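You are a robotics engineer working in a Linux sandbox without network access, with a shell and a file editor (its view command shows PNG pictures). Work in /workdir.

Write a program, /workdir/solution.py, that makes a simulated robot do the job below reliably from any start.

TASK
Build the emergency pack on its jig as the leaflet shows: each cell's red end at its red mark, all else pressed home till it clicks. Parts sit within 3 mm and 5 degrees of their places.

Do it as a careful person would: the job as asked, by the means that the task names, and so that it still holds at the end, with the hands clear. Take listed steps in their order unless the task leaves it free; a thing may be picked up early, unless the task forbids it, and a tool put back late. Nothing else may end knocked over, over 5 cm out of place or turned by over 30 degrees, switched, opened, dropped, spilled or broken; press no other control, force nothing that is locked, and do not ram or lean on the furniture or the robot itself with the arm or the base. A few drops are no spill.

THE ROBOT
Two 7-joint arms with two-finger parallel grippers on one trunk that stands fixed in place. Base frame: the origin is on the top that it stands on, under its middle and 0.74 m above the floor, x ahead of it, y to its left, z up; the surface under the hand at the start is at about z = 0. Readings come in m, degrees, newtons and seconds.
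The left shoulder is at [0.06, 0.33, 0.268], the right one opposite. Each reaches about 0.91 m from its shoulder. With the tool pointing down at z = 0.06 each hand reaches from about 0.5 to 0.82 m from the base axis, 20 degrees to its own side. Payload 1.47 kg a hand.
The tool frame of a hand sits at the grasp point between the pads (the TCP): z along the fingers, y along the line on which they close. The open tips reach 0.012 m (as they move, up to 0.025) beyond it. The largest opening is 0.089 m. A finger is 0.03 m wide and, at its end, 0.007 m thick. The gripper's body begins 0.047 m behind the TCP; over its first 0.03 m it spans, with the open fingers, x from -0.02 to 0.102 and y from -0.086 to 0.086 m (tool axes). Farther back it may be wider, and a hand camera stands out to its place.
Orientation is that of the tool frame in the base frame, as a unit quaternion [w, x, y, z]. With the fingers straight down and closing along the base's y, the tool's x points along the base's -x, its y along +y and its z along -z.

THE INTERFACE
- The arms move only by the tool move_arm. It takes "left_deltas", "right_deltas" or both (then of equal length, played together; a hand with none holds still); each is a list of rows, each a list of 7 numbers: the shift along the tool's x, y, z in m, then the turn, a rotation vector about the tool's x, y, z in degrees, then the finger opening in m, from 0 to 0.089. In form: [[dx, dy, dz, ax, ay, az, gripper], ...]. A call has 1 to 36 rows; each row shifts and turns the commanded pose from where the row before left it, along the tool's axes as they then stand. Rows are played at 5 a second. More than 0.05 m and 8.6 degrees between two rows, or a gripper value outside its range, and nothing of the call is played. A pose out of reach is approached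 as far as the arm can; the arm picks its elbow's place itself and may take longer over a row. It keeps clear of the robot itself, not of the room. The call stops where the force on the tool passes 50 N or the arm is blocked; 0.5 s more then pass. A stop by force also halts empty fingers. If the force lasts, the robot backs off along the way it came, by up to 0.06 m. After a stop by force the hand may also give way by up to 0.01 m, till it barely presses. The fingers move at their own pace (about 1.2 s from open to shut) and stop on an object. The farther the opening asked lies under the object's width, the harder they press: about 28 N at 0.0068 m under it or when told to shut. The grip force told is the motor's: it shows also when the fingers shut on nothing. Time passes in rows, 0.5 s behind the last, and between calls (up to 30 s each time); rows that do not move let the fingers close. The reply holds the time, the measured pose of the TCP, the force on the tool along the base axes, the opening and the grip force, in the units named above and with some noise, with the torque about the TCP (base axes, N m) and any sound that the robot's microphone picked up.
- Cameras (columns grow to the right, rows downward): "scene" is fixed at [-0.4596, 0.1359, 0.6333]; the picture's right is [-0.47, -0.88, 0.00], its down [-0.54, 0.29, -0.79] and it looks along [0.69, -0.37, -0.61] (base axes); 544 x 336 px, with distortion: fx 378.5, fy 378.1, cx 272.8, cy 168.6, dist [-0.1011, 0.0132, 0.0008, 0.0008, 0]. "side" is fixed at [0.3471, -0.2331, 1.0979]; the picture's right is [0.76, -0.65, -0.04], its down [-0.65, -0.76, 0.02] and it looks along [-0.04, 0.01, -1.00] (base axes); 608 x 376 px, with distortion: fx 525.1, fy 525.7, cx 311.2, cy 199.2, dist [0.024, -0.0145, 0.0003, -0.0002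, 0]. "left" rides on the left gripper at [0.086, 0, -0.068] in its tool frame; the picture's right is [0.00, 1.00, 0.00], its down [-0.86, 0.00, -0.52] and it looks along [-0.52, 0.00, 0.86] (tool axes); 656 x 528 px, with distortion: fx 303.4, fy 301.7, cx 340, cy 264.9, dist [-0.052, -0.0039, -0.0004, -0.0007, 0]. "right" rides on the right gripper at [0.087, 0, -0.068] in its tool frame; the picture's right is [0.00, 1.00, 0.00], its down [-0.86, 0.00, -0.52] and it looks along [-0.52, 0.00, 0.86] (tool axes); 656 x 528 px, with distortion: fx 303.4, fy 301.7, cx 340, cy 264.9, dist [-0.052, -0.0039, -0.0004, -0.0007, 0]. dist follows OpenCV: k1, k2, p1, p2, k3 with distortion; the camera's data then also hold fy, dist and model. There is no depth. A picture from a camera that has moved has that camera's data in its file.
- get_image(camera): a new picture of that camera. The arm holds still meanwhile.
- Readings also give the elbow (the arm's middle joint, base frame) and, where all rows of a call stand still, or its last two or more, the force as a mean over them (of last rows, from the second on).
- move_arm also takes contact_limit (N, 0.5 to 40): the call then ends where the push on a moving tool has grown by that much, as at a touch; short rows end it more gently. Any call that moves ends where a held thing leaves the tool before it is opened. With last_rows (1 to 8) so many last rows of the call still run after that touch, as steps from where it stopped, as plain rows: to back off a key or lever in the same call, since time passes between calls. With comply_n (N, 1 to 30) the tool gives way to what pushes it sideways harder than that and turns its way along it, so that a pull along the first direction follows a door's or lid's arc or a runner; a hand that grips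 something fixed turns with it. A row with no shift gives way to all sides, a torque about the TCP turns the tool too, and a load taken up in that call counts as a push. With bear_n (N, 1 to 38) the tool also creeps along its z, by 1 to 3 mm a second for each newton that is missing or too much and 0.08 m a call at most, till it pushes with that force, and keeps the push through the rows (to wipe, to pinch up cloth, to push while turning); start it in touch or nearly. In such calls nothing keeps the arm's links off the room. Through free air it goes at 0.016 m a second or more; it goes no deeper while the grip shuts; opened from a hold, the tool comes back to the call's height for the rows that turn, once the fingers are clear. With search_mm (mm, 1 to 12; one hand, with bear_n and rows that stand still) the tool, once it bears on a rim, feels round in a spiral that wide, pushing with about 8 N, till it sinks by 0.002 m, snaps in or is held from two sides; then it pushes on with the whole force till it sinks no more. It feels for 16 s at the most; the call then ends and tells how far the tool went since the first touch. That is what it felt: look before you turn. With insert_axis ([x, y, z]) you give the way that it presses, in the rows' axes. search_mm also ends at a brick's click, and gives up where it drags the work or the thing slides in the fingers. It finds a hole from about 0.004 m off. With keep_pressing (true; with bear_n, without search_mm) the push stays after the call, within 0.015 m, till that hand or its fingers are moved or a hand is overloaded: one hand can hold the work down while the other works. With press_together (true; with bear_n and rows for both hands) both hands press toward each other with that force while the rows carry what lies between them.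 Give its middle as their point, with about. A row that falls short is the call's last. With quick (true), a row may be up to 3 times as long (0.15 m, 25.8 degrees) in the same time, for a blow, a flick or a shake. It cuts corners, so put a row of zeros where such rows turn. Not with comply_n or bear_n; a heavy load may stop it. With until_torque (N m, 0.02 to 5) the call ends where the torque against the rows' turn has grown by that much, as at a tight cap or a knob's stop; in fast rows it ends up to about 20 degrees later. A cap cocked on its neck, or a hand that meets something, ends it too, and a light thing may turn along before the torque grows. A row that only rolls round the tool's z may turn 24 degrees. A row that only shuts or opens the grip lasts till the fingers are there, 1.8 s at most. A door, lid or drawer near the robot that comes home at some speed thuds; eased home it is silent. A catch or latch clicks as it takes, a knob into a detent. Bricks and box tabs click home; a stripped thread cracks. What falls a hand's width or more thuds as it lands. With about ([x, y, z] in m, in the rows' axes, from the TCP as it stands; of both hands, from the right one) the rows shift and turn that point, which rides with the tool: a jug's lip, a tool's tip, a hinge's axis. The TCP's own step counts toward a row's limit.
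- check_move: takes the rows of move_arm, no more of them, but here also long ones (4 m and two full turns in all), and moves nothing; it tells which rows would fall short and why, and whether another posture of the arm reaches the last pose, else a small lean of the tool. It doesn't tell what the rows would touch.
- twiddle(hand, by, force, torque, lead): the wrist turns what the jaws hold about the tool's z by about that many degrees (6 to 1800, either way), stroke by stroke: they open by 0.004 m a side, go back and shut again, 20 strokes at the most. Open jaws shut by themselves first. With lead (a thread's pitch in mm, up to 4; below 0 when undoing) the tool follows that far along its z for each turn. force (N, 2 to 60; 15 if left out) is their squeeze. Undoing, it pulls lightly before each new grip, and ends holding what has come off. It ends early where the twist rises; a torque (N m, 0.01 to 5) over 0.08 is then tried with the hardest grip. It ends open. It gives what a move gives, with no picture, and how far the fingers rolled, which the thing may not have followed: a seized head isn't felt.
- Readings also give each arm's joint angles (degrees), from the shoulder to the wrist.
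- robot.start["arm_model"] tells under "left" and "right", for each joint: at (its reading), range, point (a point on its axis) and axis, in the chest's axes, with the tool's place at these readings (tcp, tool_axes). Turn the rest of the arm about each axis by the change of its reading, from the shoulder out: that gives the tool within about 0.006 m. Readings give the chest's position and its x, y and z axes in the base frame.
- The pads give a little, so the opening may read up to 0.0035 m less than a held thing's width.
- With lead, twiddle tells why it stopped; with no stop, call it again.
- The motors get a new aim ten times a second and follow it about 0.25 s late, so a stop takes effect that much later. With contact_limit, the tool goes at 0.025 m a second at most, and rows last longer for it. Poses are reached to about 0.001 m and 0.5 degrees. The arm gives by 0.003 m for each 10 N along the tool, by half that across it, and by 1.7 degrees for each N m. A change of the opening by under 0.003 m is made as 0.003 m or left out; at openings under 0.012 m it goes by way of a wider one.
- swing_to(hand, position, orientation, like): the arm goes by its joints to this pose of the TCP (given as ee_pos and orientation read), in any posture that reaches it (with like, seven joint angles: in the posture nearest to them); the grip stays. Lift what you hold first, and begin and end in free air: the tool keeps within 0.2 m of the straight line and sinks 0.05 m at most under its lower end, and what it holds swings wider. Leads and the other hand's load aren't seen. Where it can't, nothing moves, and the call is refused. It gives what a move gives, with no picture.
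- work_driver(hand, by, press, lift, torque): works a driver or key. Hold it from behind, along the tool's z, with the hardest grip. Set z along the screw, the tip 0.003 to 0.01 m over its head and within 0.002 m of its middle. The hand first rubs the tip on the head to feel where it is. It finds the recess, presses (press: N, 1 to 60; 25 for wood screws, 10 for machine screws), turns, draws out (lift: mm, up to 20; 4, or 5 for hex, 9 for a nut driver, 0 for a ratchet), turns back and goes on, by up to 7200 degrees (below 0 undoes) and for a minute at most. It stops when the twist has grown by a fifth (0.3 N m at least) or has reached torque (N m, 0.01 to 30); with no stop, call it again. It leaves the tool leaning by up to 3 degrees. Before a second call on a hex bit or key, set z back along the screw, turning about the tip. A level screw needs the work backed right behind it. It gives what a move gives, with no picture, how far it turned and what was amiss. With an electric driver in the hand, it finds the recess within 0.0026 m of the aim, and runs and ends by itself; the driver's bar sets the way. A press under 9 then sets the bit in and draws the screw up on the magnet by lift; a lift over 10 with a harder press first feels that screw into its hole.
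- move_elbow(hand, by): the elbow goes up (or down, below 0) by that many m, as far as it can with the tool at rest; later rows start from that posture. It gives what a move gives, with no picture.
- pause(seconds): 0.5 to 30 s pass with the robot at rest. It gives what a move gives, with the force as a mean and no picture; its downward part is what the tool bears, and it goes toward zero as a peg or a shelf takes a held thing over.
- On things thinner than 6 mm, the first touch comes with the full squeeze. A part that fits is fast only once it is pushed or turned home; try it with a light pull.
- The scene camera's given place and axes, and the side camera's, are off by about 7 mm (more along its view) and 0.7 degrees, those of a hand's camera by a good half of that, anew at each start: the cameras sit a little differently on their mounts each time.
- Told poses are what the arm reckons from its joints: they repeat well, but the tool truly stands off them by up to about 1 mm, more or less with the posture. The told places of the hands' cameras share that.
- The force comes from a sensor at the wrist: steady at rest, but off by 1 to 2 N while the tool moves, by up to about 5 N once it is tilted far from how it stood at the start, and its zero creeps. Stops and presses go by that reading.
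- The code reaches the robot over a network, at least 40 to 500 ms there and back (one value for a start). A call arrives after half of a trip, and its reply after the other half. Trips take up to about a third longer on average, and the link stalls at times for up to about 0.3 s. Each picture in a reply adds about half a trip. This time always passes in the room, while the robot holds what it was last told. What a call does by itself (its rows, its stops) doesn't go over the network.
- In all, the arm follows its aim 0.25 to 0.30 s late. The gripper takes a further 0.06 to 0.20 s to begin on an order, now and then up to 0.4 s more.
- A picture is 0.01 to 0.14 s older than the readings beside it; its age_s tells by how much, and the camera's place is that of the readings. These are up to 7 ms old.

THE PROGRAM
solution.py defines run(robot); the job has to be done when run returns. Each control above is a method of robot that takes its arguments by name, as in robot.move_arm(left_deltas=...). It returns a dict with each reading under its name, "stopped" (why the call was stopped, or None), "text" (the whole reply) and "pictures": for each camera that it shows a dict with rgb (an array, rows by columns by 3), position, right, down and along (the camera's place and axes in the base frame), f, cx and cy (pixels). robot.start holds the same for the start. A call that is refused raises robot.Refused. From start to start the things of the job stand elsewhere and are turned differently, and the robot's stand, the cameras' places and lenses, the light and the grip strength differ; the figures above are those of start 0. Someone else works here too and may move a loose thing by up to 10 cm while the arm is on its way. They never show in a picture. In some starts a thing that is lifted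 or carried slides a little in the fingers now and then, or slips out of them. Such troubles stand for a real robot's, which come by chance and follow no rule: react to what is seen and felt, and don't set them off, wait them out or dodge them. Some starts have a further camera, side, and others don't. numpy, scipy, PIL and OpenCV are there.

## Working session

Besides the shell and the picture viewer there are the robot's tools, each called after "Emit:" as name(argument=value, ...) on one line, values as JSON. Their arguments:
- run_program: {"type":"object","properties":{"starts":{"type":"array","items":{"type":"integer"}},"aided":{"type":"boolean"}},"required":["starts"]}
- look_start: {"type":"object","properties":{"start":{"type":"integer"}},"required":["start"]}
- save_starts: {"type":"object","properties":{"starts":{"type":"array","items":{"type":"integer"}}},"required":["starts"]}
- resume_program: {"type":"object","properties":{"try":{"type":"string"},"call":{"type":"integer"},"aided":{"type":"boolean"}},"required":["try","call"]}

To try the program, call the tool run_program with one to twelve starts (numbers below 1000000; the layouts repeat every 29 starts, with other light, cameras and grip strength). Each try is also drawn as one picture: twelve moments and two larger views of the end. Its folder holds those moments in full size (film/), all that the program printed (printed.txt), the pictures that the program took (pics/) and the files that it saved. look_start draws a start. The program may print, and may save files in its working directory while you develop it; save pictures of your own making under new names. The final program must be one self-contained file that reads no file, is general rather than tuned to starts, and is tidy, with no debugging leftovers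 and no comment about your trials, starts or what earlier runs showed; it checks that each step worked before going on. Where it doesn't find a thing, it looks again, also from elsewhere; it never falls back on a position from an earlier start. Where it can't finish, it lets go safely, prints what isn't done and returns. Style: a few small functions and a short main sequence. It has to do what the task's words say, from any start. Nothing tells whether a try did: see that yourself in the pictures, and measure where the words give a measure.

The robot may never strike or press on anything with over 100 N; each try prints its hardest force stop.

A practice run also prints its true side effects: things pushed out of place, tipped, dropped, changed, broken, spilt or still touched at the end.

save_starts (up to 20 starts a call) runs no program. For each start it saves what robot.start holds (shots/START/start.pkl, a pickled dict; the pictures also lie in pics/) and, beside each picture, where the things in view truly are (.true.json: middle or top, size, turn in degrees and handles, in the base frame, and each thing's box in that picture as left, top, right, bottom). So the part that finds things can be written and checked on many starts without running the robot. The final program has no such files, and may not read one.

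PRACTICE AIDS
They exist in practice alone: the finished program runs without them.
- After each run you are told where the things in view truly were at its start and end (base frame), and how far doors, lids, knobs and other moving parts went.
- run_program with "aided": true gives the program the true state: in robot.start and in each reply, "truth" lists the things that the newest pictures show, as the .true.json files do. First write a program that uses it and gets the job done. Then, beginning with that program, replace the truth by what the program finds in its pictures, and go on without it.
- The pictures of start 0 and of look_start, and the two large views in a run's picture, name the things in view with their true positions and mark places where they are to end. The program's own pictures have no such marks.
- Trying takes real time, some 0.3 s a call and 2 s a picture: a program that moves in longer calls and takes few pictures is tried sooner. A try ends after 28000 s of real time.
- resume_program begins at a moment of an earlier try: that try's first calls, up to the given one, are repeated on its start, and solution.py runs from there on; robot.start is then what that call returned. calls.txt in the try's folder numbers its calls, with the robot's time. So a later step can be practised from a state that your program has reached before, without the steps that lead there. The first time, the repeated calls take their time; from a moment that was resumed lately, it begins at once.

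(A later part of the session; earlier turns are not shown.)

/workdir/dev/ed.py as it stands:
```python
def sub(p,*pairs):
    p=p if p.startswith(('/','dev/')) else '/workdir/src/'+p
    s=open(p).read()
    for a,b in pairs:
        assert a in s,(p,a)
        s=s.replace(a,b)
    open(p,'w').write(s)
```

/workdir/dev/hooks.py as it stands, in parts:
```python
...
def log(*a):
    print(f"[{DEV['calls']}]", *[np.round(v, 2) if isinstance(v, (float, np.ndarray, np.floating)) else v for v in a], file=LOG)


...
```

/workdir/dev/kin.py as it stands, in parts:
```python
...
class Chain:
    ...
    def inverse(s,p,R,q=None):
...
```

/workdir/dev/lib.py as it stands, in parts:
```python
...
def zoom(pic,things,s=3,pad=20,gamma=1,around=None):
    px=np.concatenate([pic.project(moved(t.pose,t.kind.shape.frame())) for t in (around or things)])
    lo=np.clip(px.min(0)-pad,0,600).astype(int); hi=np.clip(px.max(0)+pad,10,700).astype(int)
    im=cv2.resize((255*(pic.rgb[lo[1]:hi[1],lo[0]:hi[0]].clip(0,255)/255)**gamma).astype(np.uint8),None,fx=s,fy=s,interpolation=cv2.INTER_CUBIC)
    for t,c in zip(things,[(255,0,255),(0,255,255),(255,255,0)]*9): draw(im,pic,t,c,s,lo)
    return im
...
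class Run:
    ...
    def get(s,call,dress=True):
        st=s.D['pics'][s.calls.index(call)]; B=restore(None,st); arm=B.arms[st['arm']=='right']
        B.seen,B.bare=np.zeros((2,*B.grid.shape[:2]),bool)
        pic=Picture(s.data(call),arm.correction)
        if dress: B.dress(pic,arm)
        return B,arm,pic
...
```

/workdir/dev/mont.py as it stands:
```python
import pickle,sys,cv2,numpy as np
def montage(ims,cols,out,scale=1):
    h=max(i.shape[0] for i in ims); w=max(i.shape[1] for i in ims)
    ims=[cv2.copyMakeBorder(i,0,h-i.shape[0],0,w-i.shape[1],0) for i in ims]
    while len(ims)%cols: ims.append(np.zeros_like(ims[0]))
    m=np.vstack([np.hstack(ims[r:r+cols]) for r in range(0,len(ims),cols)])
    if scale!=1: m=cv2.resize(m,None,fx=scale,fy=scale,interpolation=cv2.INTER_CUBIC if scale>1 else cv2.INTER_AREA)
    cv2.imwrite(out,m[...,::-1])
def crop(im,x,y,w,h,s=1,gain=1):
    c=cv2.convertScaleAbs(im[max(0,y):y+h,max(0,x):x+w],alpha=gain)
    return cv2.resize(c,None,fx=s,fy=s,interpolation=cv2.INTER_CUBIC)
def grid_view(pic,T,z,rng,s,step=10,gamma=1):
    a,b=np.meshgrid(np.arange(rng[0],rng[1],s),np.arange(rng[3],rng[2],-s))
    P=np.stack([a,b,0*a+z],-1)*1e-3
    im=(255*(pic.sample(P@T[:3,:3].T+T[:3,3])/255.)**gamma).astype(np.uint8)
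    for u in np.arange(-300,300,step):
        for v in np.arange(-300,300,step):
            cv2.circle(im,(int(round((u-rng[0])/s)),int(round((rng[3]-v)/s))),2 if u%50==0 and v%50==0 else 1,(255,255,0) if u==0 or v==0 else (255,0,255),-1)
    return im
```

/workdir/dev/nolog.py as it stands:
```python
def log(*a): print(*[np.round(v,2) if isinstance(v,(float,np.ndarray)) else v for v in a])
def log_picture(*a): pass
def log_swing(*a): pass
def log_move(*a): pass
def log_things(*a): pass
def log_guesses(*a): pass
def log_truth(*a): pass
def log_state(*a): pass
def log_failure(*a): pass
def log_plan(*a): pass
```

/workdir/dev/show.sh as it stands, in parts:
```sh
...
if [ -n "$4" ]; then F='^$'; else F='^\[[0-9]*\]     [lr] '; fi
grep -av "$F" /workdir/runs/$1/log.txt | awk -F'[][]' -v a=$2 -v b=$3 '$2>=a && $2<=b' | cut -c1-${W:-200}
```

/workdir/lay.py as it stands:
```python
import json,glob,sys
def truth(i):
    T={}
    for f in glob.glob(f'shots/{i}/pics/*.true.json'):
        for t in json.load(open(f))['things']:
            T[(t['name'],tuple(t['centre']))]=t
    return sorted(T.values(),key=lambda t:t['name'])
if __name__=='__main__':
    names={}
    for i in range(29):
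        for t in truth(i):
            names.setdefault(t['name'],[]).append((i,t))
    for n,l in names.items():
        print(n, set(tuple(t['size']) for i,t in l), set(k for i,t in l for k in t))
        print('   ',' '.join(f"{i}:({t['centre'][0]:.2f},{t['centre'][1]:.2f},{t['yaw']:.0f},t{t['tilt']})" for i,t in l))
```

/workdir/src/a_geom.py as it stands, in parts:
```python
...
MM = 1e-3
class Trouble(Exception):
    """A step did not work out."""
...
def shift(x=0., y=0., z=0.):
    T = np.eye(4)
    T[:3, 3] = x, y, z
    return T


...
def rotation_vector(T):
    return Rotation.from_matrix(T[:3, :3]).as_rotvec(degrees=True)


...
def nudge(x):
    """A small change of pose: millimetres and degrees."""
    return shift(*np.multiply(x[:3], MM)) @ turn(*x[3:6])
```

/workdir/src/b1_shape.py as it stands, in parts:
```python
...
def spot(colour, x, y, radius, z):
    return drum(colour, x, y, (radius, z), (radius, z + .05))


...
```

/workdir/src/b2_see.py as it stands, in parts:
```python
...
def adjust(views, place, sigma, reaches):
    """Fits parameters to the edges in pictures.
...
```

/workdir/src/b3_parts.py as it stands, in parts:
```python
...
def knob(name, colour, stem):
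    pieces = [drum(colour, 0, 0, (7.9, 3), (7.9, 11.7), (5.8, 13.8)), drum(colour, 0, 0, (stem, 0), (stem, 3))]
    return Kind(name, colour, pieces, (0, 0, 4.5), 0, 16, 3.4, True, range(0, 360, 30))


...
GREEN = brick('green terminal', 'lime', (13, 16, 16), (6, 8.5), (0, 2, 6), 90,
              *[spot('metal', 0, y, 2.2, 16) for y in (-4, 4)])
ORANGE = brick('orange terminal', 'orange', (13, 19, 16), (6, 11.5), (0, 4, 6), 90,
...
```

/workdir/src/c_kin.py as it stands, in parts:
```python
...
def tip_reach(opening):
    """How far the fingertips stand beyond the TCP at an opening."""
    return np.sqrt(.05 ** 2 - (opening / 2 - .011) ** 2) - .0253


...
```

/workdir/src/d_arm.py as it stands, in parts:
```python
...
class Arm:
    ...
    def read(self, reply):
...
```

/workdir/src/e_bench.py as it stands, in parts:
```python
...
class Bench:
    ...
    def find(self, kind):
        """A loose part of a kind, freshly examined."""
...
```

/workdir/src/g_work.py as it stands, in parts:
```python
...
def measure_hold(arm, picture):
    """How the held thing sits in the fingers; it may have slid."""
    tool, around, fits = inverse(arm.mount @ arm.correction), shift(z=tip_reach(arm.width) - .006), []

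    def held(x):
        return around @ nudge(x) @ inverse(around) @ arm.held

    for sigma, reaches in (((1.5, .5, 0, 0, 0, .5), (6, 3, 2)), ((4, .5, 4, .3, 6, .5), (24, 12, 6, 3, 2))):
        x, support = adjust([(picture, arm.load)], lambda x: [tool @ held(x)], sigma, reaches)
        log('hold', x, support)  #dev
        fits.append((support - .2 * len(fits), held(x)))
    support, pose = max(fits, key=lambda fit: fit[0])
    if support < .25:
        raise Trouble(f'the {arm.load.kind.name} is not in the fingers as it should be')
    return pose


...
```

View /tmp/a.png

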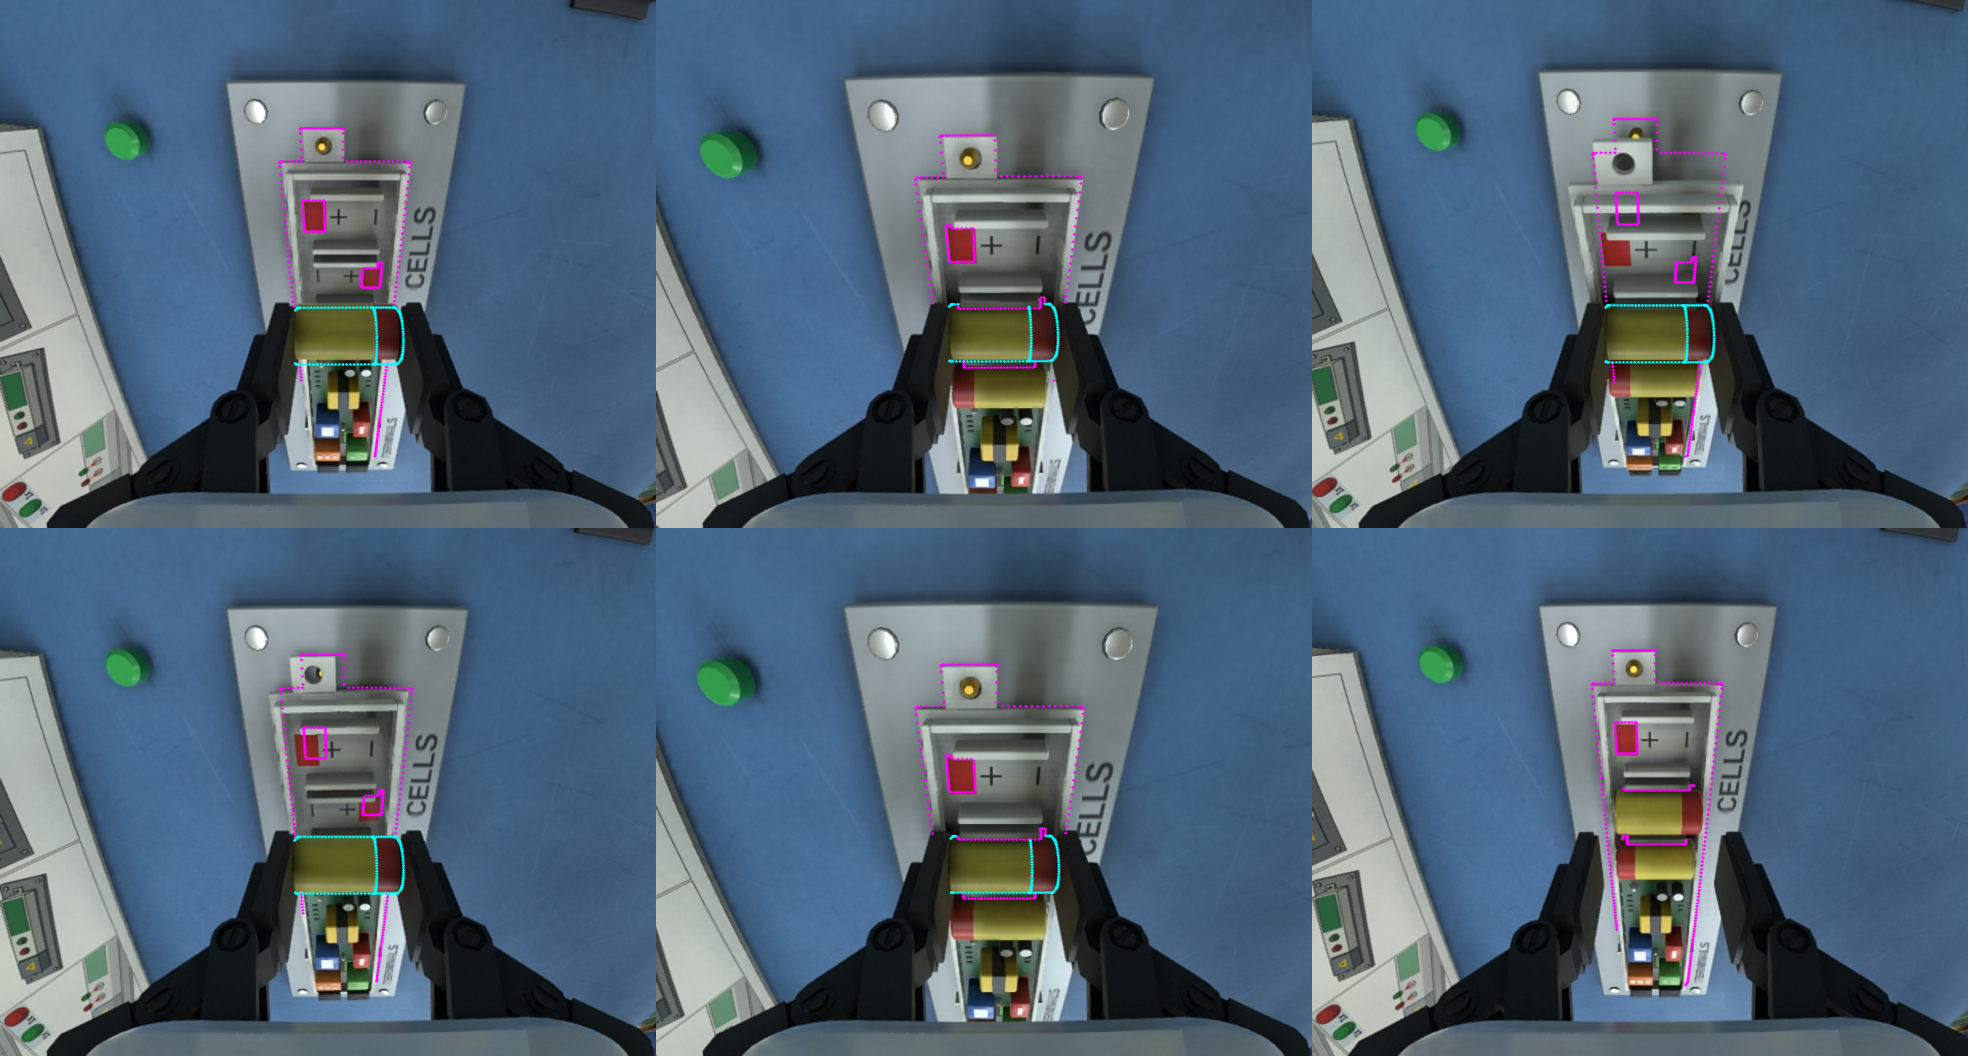

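```bash
cd /workdir && cat > dev/holdtest.py <<'E'
from lib import *
import re
def fits(arm,picture,hyps):
    tool, around = inverse(arm.mount @ arm.correction), shift(z=tip_reach(arm.width) - .006)
    held=lambda x: around @ nudge(x) @ inverse(around) @ arm.held
    return [adjust([(picture, arm.load)], lambda x: [tool @ held(x)], s, r) for s,r in hyps]
H=[((1.5,.5,.4,0,0,.5),(6,3,2)),((3,.5,4,0,0,.5),(20,10,5,3,2)),((4,.5,4,.3,6,.5),(24,12,6,3,2))]
run=int(sys.argv[1])
for st in sys.argv[2:]:
    R=Run(run,st); L=open(R.dir+'/log.txt',errors='ignore').read().split('\n'); new=False
    for i,l in enumerate(L):
        if '] plan ' in l: new=True
        if '] hold' in l and new:
            new=False; c=int(l[1:l.index(']')]); B,arm,pic=R.get(c)
            home=next((m for m in L[i:i+40] if '] home' in m),'')
            f=fits(arm,pic,H)
            print(st,c,arm.load.kind.name[:5].ljust(5),' | '.join(' '.join(f'{v:5.1f}' for v in x[[0,1,2]+[4]*(k==2)])+f' {s:.2f}' for k,(x,s) in enumerate(f)),'|',re.sub(r'\s+',' ',home[home.find('home')+5:].split(']')[0]))
E
OMP_NUM_THREADS=1 PYTHONPATH=dev python3 dev/holdtest.py 24 0 14 9 6 12
```

```text
Traceback (most recent call last):
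  File "/workdir/dev/holdtest.py", line 1, in <module>
    from lib import *
  File "/workdir/dev/lib.py", line 2, in <module>
    from mont import *
  File "/workdir/dev/mont.py", line 1, in <module>
    import pickle,sys,cv2,numpy as np
ModuleNotFoundError: No module named 'cv2'
```

```bash
cd /workdir && cat r; echo $PYTHONPATH; OMP_NUM_THREADS=1 python3 dev/holdtest.py 24 0 14 9 6 12
```

```text
#!/bin/bash
cd /workdir; cat > /tmp/t_$$.py; OMP_NUM_THREADS=1 PYTHONPATH=$PYTHONPATH:/workdir/dev python3 /tmp/t_$$.py "$@"
0 71 case   -1.7   0.9   0.6 0.83 |  -1.9   0.9   0.7 0.85 |  -1.1   0.9   0.4  -0.4 0.85 | [-0.1 0.12 0.72
0 96 board   0.0   0.9   0.2 0.83 |  -0.0   0.9   0.2 0.83 |   0.0   0.9   0.2  -0.5 0.84 | [-1.05 1.32 -0.17
0 148 fuse   -0.5  -0.5  -0.1 0.45 |   0.2  -0.5  -0.9 0.45 |   0.2  -0.5  -0.9   0.7 0.50 | [ 1.18 0.26 -0.5 
0 176 relay  -0.2  -0.3  -0.0 0.66 |  -0.5  -0.4   0.3 0.68 |  -1.7  -0.4   2.1   2.3 0.71 | [ 0.26 -1.06 -0.18
0 254 green   0.0   1.0  -0.0 0.69 |   0.0   1.0  -0.0 0.68 |  -0.3   1.0   0.2   3.8 0.79 | [ 0.14 -0.26 -0.01
0 343 orang   0.1   1.2  -0.0 0.70 |  -5.0   1.2   4.5 0.76 |  -0.0   1.2   0.1   2.8 0.74 | [ 1.23 0.54 -0.2 
0 462 cord    0.5  -0.3   0.1 0.90 |  -0.1  -0.2   0.8 0.90 |   0.1  -0.2   0.7  -0.4 0.90 | [ 1.15 -0.33 -0.58
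0 525 cord   -0.3  -0.3  -0.0 0.95 |   8.0   0.1  -7.0 0.76 |   8.5   0.1  -7.9   2.0 0.84 | [2.43 0.16 0.12
0 552 cell   -0.3  -0.0   0.2 0.73 |  -0.5  -0.0   0.4 0.74 |  -0.5  -0.0   0.2   0.8 0.76 | [ 0.54 0.6 -0.6 
0 593 cell    0.5   1.7   0.1 0.82 |   0.1   1.6   0.5 0.83 |  -0.1   1.6   0.8  -0.3 0.81 | [-0.74 0.94 0.53
0 617 cell    0.2   1.2   0.2 0.78 |  -1.3   0.9   1.4 0.82 |  -1.3   0.9   1.4   0.3 0.82 | [ 0.85 -1.04 -0.14
0 643 lid    -0.5   0.8   0.2 0.86 |  -0.5   0.8   0.2 0.87 |  -0.5   0.8   0.1   0.1 0.85 | [ 0.09 -0.08 -0.1 
0 675 cover  -1.9   0.6   0.6 0.77 |  -2.2   0.6   0.8 0.80 |  -2.0   0.6   0.9   0.7 0.86 | [-0.94 1.04 10.12
0 702 lens   -0.8   0.9   0.0 0.77 |  -1.7   1.0   1.1 0.82 |  -2.3   0.9   1.8   0.7 0.83 | [-0.09 0.23 -0.89
0 736 butto   0.0   1.2   0.2 0.88 |  -1.9   0.9   2.1 0.97 |  -1.9   0.9   2.0   0.9 0.97 | [ 0.36 0.36 -0.34
14 125 case   -0.4  -0.1   0.0 0.76 |  -0.4  -0.2   0.1 0.76 |  -0.4  -0.2   0.0   0.2 0.79 | [-0.46 -0.65 0.97
14 151 board  -0.8  -0.4   0.4 0.81 |  -0.8  -0.4   0.4 0.81 |  -0.8  -0.4   0.4  -0.1 0.81 | [-0.58 0.96 -0.68
14 195 fuse   -0.4  -0.6  -0.0 0.60 |  -0.4  -0.3  -0.1 0.37 |  -0.3  -0.5  -0.2   0.9 0.38 | [ 2.07 -0.61 -0.82
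14 226 relay   0.1  -0.1  -0.0 0.31 |   2.3  -0.0  -2.8 0.40 |   0.9  -0.1  -1.8   3.7 0.42 | [ 1.42 0.52 -0.34
14 300 green   0.1  -0.4   0.0 0.57 |  -1.5  -0.5   1.6 0.57 |  -0.6  -0.5   0.6   4.6 0.74 | [ 0.87 0.47 -0.96
14 374 orang  -0.4   0.4  -0.1 0.70 |  -0.8   0.4   0.4 0.73 |  -1.1   0.4   0.5   2.9 0.81 | [ 1.27 0.04 -0.5 
14 434 cord   -0.2  -0.5  -0.0 0.82 |  -0.2  -0.5  -0.0 0.84 |  -0.2  -0.5   0.0  -0.6 0.83 | [ 0.37 -1.18 -0.11
14 570 cord   -0.2  -0.0  -0.0 0.92 |  -0.9  -0.1   0.5 0.94 |   3.9  -0.1  -3.6   0.4 0.83 | [ 0.84 -0.35 -0.38
14 596 cell   -0.1   0.6   0.2 0.72 |  -0.6   0.5   0.8 0.71 |  -0.7   0.6   0.8   0.5 0.71 | [ 0.73 -0.39 -0.41
14 628 cell   -0.0   0.7   0.4 0.83 |  -1.1   0.6   1.6 0.81 |  -1.1   0.6   1.5   0.9 0.82 | [-0.73 1.23 -0.3 
14 652 cell   -0.3   0.7   0.2 0.63 |  -0.8   0.6   0.8 0.63 |  -0.9   0.6   0.9   0.3 0.62 | [ 0.67 -1.08 -0.32
14 675 lid    -0.8   0.1   0.4 0.90 |  -0.8   0.1   0.5 0.91 |  -0.9   0.1   0.6  -0.2 0.93 | [ 0.06 -0.04 -0.08
14 714 cover  -1.5   0.0   0.2 0.69 |  -2.2  -0.0   0.8 0.73 |  -2.4  -0.0   1.2   0.9 0.81 | [-0.02 -0.24 -1.12
14 738 lens   -0.5  -0.1  -0.0 0.28 |  -1.8  -0.1  -4.1 0.21 |  -1.4  -0.6   1.0  -0.1 0.42 | [ 0.05 -0.73 -0.64
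14 772 butto  -0.8   0.1  -0.0 0.43 | -32.5  -0.0  40.5 0.00 | -36.0  -0.2  43.5  19.3 0.00 | [-0.47 0.2 -0.63
9 71 case   -0.1  -0.2   0.7 0.82 |  -0.1  -0.2   0.8 0.82 |  -0.1  -0.1   0.8   0.0 0.82 | [-0.53 -0.16 0.21
9 113 board  -0.0   0.6   0.4 0.86 |  -0.0   0.6   0.5 0.86 |   0.0   0.6   0.4  -0.5 0.88 | [-1.29 1.05 -0.38
9 156 fuse   -0.1  -0.1  -0.0 0.71 |  -0.4  -0.1   0.3 0.71 |  -0.5  -0.1   0.4   2.1 0.71 | [ 0.59 -0.62 -0.55
9 185 relay   0.1  -0.1  -0.1 0.72 |   0.4  -0.1  -0.5 0.72 |  -0.5  -0.1   0.8   2.1 0.71 | [ 0.97 -0.8 -0.51
9 237 green   0.2   0.0   0.1 0.49 |  -0.1   0.0   0.5 0.49 |  -0.5   0.1   0.8   4.5 0.67 | [-1.09 0.64 -0.72
9 293 orang  -0.2  -0.0   0.1 0.72 |  -3.0   0.0   2.8 0.77 |  -1.7   0.0   1.8   1.9 0.80 | [ 1.24 -1.28 -0.52
9 339 cord   -0.1   0.0   0.1 0.98 |  -0.6   0.0   0.7 0.99 |  -0.4   0.0   0.6  -0.9 0.99 | [ 0.97 0.51 -0.38
9 401 cord    0.3   0.2   0.1 0.81 |  -0.4   0.2   1.1 0.82 |  -0.3   0.2   1.1  -0.6 0.82 | [ 0.66 -0.27 -0.31
9 425 cell   -0.2   1.0   0.2 0.82 |  -0.4   0.9   0.6 0.82 |  -0.4   0.9   0.6  -0.4 0.80 | [ 1.2 -0.71 -0.49
9 458 cell    2.1  -0.7   0.5 0.72 |  -0.6  -0.1   2.9 0.85 |  -0.7  -0.2   2.8   2.7 0.82 | [ 1.84 -0.26 -2.61
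9 514 cell    0.3  -0.2   0.2 0.80 |  -0.4  -0.1   0.8 0.79 |   0.0  -0.2   0.2   2.8 0.78 | [ 0.96 -0.72 -8.06
9 537 cell    2.2   0.6   0.6 0.67 |  -0.4   0.3   3.2 0.81 |  -0.4   0.3   3.0   1.0 0.81 | [ 0.99 -0.77 0.11
9 581 lid     0.2   0.3   0.7 0.82 |   0.2   0.3   0.7 0.82 |   0.1   0.3   0.9  -0.3 0.85 | [ 0.48 -0.36 0.09
9 633 cover  -1.1   0.5   0.6 0.64 |  -1.9   0.5   1.3 0.75 |  -1.7   0.5   1.5   1.0 0.84 | [1.33 0.36 0.72
9 661 lens   -0.1   0.3   0.0 0.48 |  -1.7  -0.1  -4.2 0.45 |  -3.9  -0.3  -2.3  -0.3 0.47 | [ 0.64 0.41 -0.13
9 707 butto   0.3   0.2   0.1 0.84 |  -1.7  -0.0   2.2 0.97 |  -1.7  -0.1   2.1   1.8 0.97 | [-0.18 0.52 -0.2 
6 76 case   -0.4  -0.4   0.7 0.76 |  -0.6  -0.4   1.0 0.77 |  -0.7  -0.4   1.1  -0.3 0.80 | [-0.12 -0.03 -0.19
6 104 board  -0.3  -0.3  -0.2 0.68 |  -0.2  -0.3  -0.2 0.68 |  -0.4  -0.3   0.1  -0.3 0.69 | [ 0.63 -0.9 0.18
6 197 fuse    1.5  -0.9   0.3 0.81 |  -0.1  -0.9   2.2 0.88 |  -0.1  -0.9   2.2  -0.8 0.88 | [ 1.69 1.55 -2.35
6 313 relay  -0.4  -0.7   0.0 0.56 |   3.2  -1.0  -3.2 0.63 |  -0.7  -0.7   0.1   7.5 0.65 | [0.43 0.1 0.1 
6 398 green   0.1  -0.7   0.0 0.45 |  -1.5  -0.8   2.1 0.54 |  -1.9  -0.7   2.4   4.0 0.64 | [ 1.41 0.02 -1.04
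6 460 orang  -0.2  -0.6   0.1 0.64 |  -3.3  -0.5   3.0 0.69 |  -1.9  -0.6   2.1   2.4 0.74 | [-0.98 0.1 -0.59
6 510 cord   -0.2  -0.4   0.0 0.83 |   0.0  -0.5  -0.2 0.39 |   6.4  -1.0  -6.4   3.8 0.45 | [-0.22 -0.21 0.52
6 563 cord   -0.3  -0.6  -0.0 0.97 |  -0.5  -0.5   0.2 1.00 |  -0.5  -0.5   0.2  -0.1 1.00 | [1.4 0.11 0.86
6 588 cell    0.1  -0.5  -0.1 0.74 |   0.2  -0.5  -0.2 0.73 |   0.2  -0.5  -0.2   0.6 0.76 | [ 0.26 -0.88 -0.01
6 644 cell   -0.1  -0.2   0.3 0.75 |  -0.6  -0.3   0.9 0.79 |  -0.7  -0.3   0.9   0.7 0.79 | [-0.81 0.97 0.78
6 668 cell    0.1  -0.2   0.1 0.74 |   0.1  -0.2   0.2 0.76 |   0.0  -0.2   0.2   0.8 0.73 | [ 1.27 -0.93 -0.15
6 691 lid    -0.1  -0.7  -0.1 0.87 |  -0.1  -0.7  -0.1 0.86 |  -0.1  -0.7  -0.1   0.0 0.86 | [ 0.36 -0.26 -0.2 
6 726 cover   0.2  -0.8   0.4 0.71 |  -0.4  -0.7   0.9 0.74 |  -0.7  -0.8   1.5   1.3 0.79 | [ 1.13 -0.36 2.47
6 754 lens   -0.4  -0.2   0.0 0.76 |  -1.4  -0.2   1.1 0.82 |  -1.6  -0.2   1.3  -0.6 0.83 | [ 0.87 0.44 -1. 
6 788 butto   0.6  -0.6   0.1 0.65 |  -2.7  -0.2   3.3 0.92 |  -2.7  -0.2   3.2   1.7 0.91 | [-0.61 0.1 2.31
12 78 case    0.3   0.1   0.2 0.71 |   0.3   0.1   0.2 0.71 |   0.6   0.1   0.4  -0.7 0.67 | [ 0.81 -0.11 -0.25
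12 103 board  -0.1   0.1   0.1 0.86 |  -0.1   0.1   0.2 0.86 |  -0.1   0.1   0.1  -0.5 0.87 | [ 0.43 0.16 -0.35
12 152 fuse    0.0   0.4   0.0 0.75 |  -0.2   0.5   0.3 0.82 |  -0.3   0.5   0.3   0.8 0.82 | [ 0.97 -1.23 -0.5 
12 180 relay   0.1   0.6  -0.1 0.57 |   2.0   0.5  -1.9 0.67 |   1.6   0.5  -1.5   0.9 0.63 | [ 1. 0.93 -0.65
12 236 green   0.3  -0.2  -0.1 0.72 |   1.1  -0.3  -0.9 0.70 |   0.3  -0.2  -0.1   4.3 0.88 | [ 0.75 0.08 -0.77
```

```bash
cd /workdir && ./r <<'E'
from lib import *
ims=[]
for st,c in ((12,236),(9,237),(9,707),(6,788),(14,226),(14,738),(14,772),(0,148),(0,343),(6,313)):
    R=Run(24,st); B,arm,pic=R.get(c)
    tool, around = inverse(arm.mount @ arm.correction), shift(z=tip_reach(arm.width) - .006)
    held=lambda x: around @ nudge(x) @ inverse(around) @ arm.held
    x,s=adjust([(pic, arm.load)], lambda x: [tool @ held(x)],(1.5,.5,.4,0,0,.5),(6,3,2))
    t=arm.load; t.pose=pic.camera@tool@held(x)
    im=zoom(pic,[t],4,14,.8); ims.append(cv2.resize(im,(380,400)))
cv2.imwrite('/tmp/a.png',np.vstack([np.hstack(ims[:5]),np.hstack(ims[5:])])[...,::-1])
E
```

```text
(no output)
```

View /tmp/a.png

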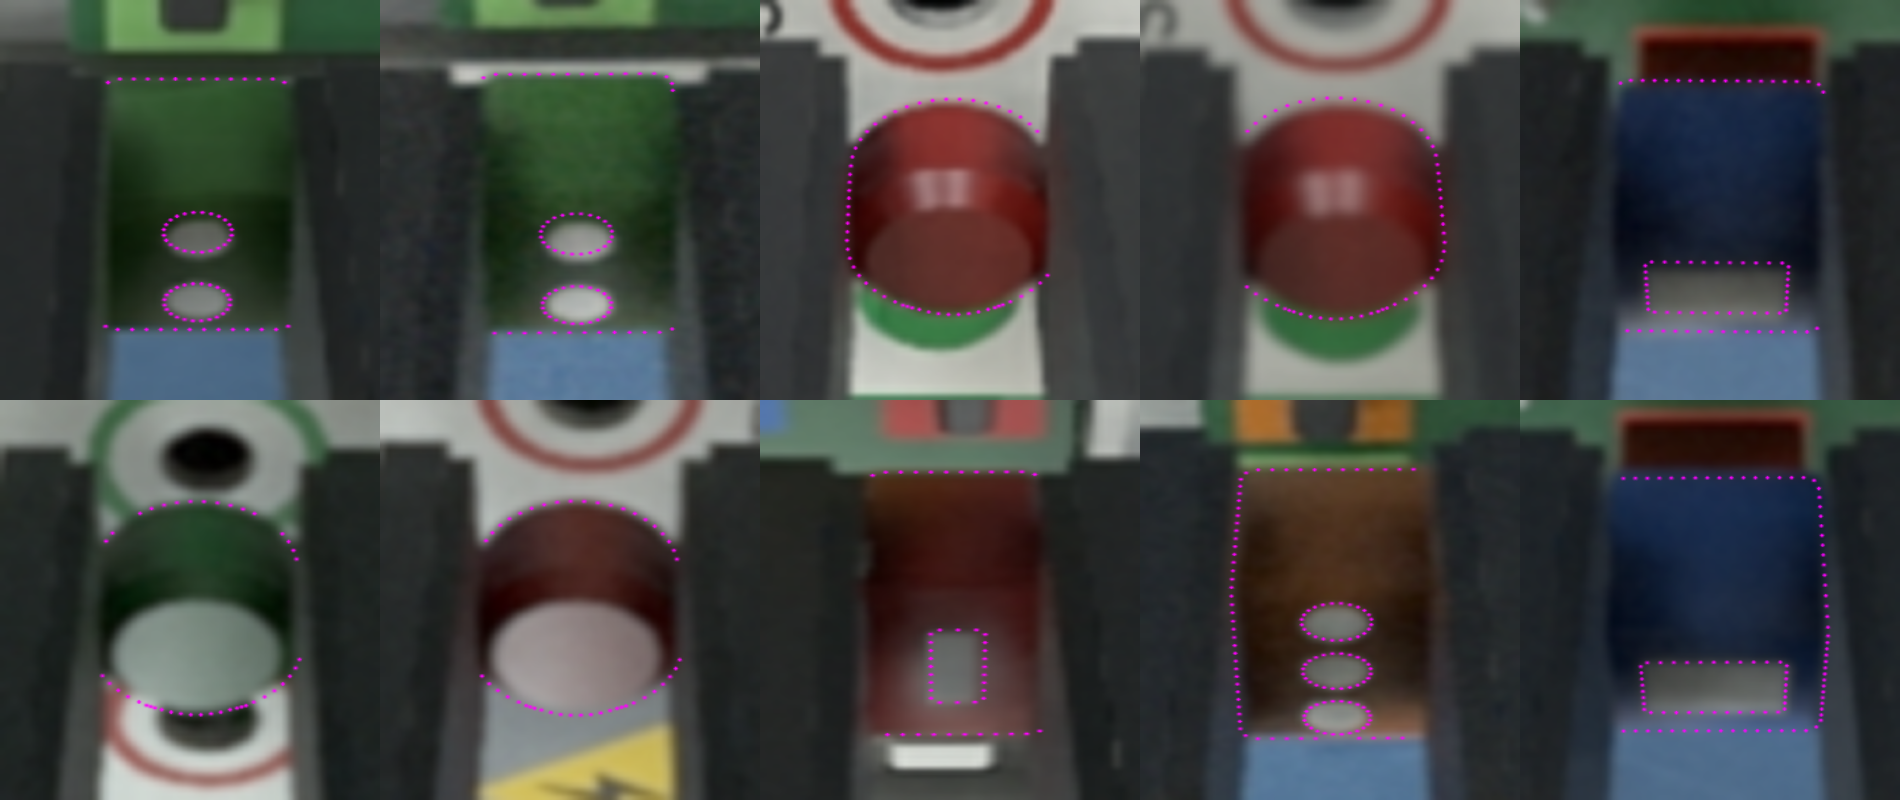

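```bash
cd /workdir && ./r <<'E'
from ed import sub
sub('g_work.py',
('''    """How the held thing sits in the fingers; it may have slid."""
    tool, around, fits = inverse(arm.mount @ arm.correction), shift(z=tip_reach(arm.width) - .006), []

    def held(x):
        return around @ nudge(x) @ inverse(around) @ arm.held

    for sigma, reaches in (((1.5, .5, 0, 0, 0, .5), (6, 3, 2)), ((4, .5, 4, .3, 6, .5), (24, 12, 6, 3, 2))):
        x, support = adjust([(picture, arm.load)], lambda x: [tool @ held(x)], sigma, reaches)
        log('hold', x, support)  #dev
        fits.append((support - .2 * len(fits), held(x)))
    support, pose = max(fits, key=lambda fit: fit[0])
    if support < .25:
        raise Trouble(f'the {arm.load.kind.name} is not in the fingers as it should be')
    return pose
''','''    """How the held thing sits in the fingers; it may have slid along them or, more rarely, turned between them."""
    tool, around = inverse(arm.mount @ arm.correction), shift(z=tip_reach(arm.width) - .006)

    def fit(slide, sigma, reaches, doubt):
        def held(x):
            return around @ nudge(x) @ shift(z=slide * MM) @ inverse(around) @ arm.held

        x, support = adjust([(picture, arm.load)], lambda x: [tool @ held(x)], sigma, reaches)
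        return support - doubt - .15 * abs(x[0]) * arm.load.kind.small, held(x)

    fits = [fit(slide, (.5, .5, .6, 0, 0, .5), (6, 3, 2), .015 * abs(slide)) for slide in np.arange(-7.5, 10.1, 2.5)]
    merit, pose = max(*fits, fit(0, (4, .5, 4, .3, 6, .5), (24, 12, 6, 3, 2), .22), key=lambda fit: fit[0])
    log('hold', (inverse(around) @ pose @ inverse(arm.held) @ around)[:3, 3] * 1e3, rotation_vector(pose @ inverse(arm.held)), merit)  #dev
    if merit < .05:
        raise Trouble(f'the {arm.load.kind.name} is not in the fingers as it should be')
    return pose
'''))
sub('b3_parts.py',("spot('metal', 0, y, 2.2, 16)","spot('metal', 0, y, 2, 16)"),("(7.9, 3), (7.9, 11.7), (5.8, 13.8)","(7.3, 3), (7.9, 3.8), (7.9, 11.7), (5.8, 13.8)"))
E
cat > dev/holdtest.py <<'E'
from lib import *
import re,lib
np.set_printoptions(suppress=True)
run=int(sys.argv[1])
for st in sys.argv[2:]:
    R=Run(run,st); L=open(R.dir+'/log.txt',errors='ignore').read().split('\n'); new=False
    for i,l in enumerate(L):
        if '] plan ' in l: new=True
        if '] hold' in l and new:
            new=False; c=int(l[1:l.index(']')]); B,arm,pic=R.get(c)
            print(st,c,arm.load.kind.name[:5].ljust(5),end=' '); t=time.process_time(); measure_hold(arm,pic)
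print(time.process_time()-t)
E
OMP_NUM_THREADS=1 python3 dev/holdtest.py 24 0 14 9 6
```

```text
0 71 case  hold [-0.97  0.9   0.39] [0.   0.   0.04] 0.79
0 96 board hold [0.   0.87 0.21] [-0.   -0.    0.08] 0.83
0 148 fuse  hold [-0.21 -0.54 -0.33] [-0.    0.   -0.02] 0.51
0 176 relay hold [-0.1  -0.33 -0.12] [-0.   -0.   -0.11] 0.65
0 254 green hold [0.03 0.9  0.05] [0.   0.   0.02] 0.67
0 343 orang hold [0.07 1.17 0.01] [ 0.    0.   -0.01] 0.68
0 462 cord  hold [ 0.22 -0.25  0.42] [ 0.    0.   -0.05] 0.89
0 525 cord  hold [-0.11 -0.35 -0.14] [ 0.    0.   -0.01] 0.94
0 552 cell  hold [-0.27 -0.02  0.19] [-0.    0.    0.21] 0.72
0 593 cell  hold [0.24 1.67 0.38] [ 0.   -0.    0.33] 0.83
0 617 cell  hold [0.01 1.17 0.36] [ 0.    0.   -0.01] 0.79
0 643 lid   hold [-0.53  0.78  0.2 ] [ 0.   -0.   -0.07] 0.86
0 675 cover hold [-1.81  0.62  0.91] [-0.   0.  -0.3] 0.72
0 702 lens  hold [-0.09  0.97 -0.04] [ 0.    0.   -0.01] 0.76
0 736 butto hold [0.23 0.98 0.3 ] [-0.    0.   -0.01] 0.89
14 125 case  hold [-0.36 -0.15  0.04] [ 0.   -0.    0.05] 0.76
14 151 board hold [-0.77 -0.43  0.37] [-0.    0.    0.12] 0.8
14 195 fuse  hold [ 0.76 -0.55 -1.63] [ 0.   -0.    0.01] 0.4
14 226 relay hold [ 0.04 -0.11  0.01] [ 0.  0. -0.] 0.31
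14 300 green hold [ 0.06 -0.48  0.18] [ 0.    0.   -0.01] 0.55
14 374 orang hold [-0.17  0.5  -0.3 ] [-0.    0.   -0.03] 0.76
14 434 cord  hold [-0.14 -0.54 -0.12] [ 0.    0.   -0.04] 0.8
14 570 cord  hold [-0.08 -0.03 -0.12] [-0.  0. -0.] 0.89
14 596 cell  hold [-0.11  0.64  0.21] [-0.    0.   -0.06] 0.72
14 628 cell  hold [-0.18  0.71  0.59] [0.   0.   0.17] 0.83
14 652 cell  hold [-0.23  0.69  0.16] [-0.   -0.    0.07] 0.64
14 675 lid   hold [-0.77  0.1   0.45] [-0.    0.   -0.01] 0.9
14 714 cover hold [-0.92  0.02 -0.2 ] [ 0.   -0.    0.26] 0.69
14 738 lens  hold [ 0.04 -0.05  0.05] [ 0.  0. -0.] 0.32
14 772 butto hold [-0.13  0.16 -0.12] [-0. -0. -0.] 0.45
9 71 case  hold [-0.13 -0.16  0.75] [0.   0.   0.06] 0.82
9 113 board hold [-0.03  0.61  0.46] [ 0.   -0.    0.14] 0.86
9 156 fuse  hold [-0.07 -0.06 -0.08] [-0.   -0.    0.01] 0.7
9 185 relay hold [ 0.09 -0.13 -0.14] [-0.   -0.   -0.02] 0.7
9 237 green hold [0.1  0.1  0.29] [0.   0.   0.02] 0.54
9 293 orang hold [-0.16 -0.01  0.02] [ 0.   -0.    0.04] 0.72
9 339 cord  hold [-0.11  0.05  0.16] [ 0.   -0.    0.01] 0.97
9 401 cord  hold [0.14 0.17 0.39] [-0.   -0.    0.02] 0.8
9 425 cell  hold [-0.15  0.98  0.25] [ 0.   -0.    0.01] 0.81
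9 458 cell  hold [ 0.6  -0.39  1.69] [ 0.   -0.   -0.04] 0.8
9 514 cell  hold [ 0.09 -0.21  0.35] [ 0.    0.   -0.11] 0.79
9 537 cell  hold [0.75 0.46 1.94] [ 0.   -0.   -0.04] 0.79
9 581 lid   hold [0.17 0.35 0.66] [ 0.    0.   -0.14] 0.82
9 633 cover hold [-0.68  0.51  0.31] [0.   0.   0.17] 0.67
9 661 lens  hold [0.26 0.34 0.26] [ 0.  0. -0.] 0.52
9 707 butto hold [ 0.33 -0.13  0.36] [0. 0. 0.] 0.93
6 76 case  hold [-0.48 -0.42  0.79] [ 0.  -0.   0.2] 0.77
6 104 board hold [-0.19 -0.31 -0.24] [ 0.    0.   -0.28] 0.68
6 197 fuse  hold [-0.19 -0.86  2.29] [-0.   -0.   -0.18] 0.82
6 313 relay hold [-0.2  -0.67 -0.19] [-0. -0.  0.] 0.53
6 398 green hold [ 0.08 -0.66  0.05] [-0.   -0.   -0.06] 0.47
6 460 orang hold [-0.1  -0.63 -0.02] [ 0.    0.   -0.13] 0.63
6 510 cord  hold [-0.11 -0.42 -0.09] [ 0.   -0.   -0.08] 0.82
6 563 cord  hold [-0.12 -0.62 -0.14] [-0.    0.   -0.03] 0.94
6 588 cell  hold [ 0.1  -0.54 -0.07] [-0.    0.   -0.05] 0.75
6 644 cell  hold [-0.18 -0.25  0.45] [0.   0.   0.28] 0.76
6 668 cell  hold [ 0.07 -0.21  0.15] [-0.   -0.    0.11] 0.73
6 691 lid   hold [-0.13 -0.65 -0.12] [-0.    0.    0.02] 0.87
6 726 cover hold [ 0.06 -0.77  0.5 ] [ 0.    0.   -0.06] 0.72
6 754 lens  hold [ 0.06 -0.26  0.13] [-0.  0.  0.] 0.78
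6 788 butto hold [ 0.2  -0.26  0.66] [0. 0. 0.] 0.81
0.10386560000000067
```

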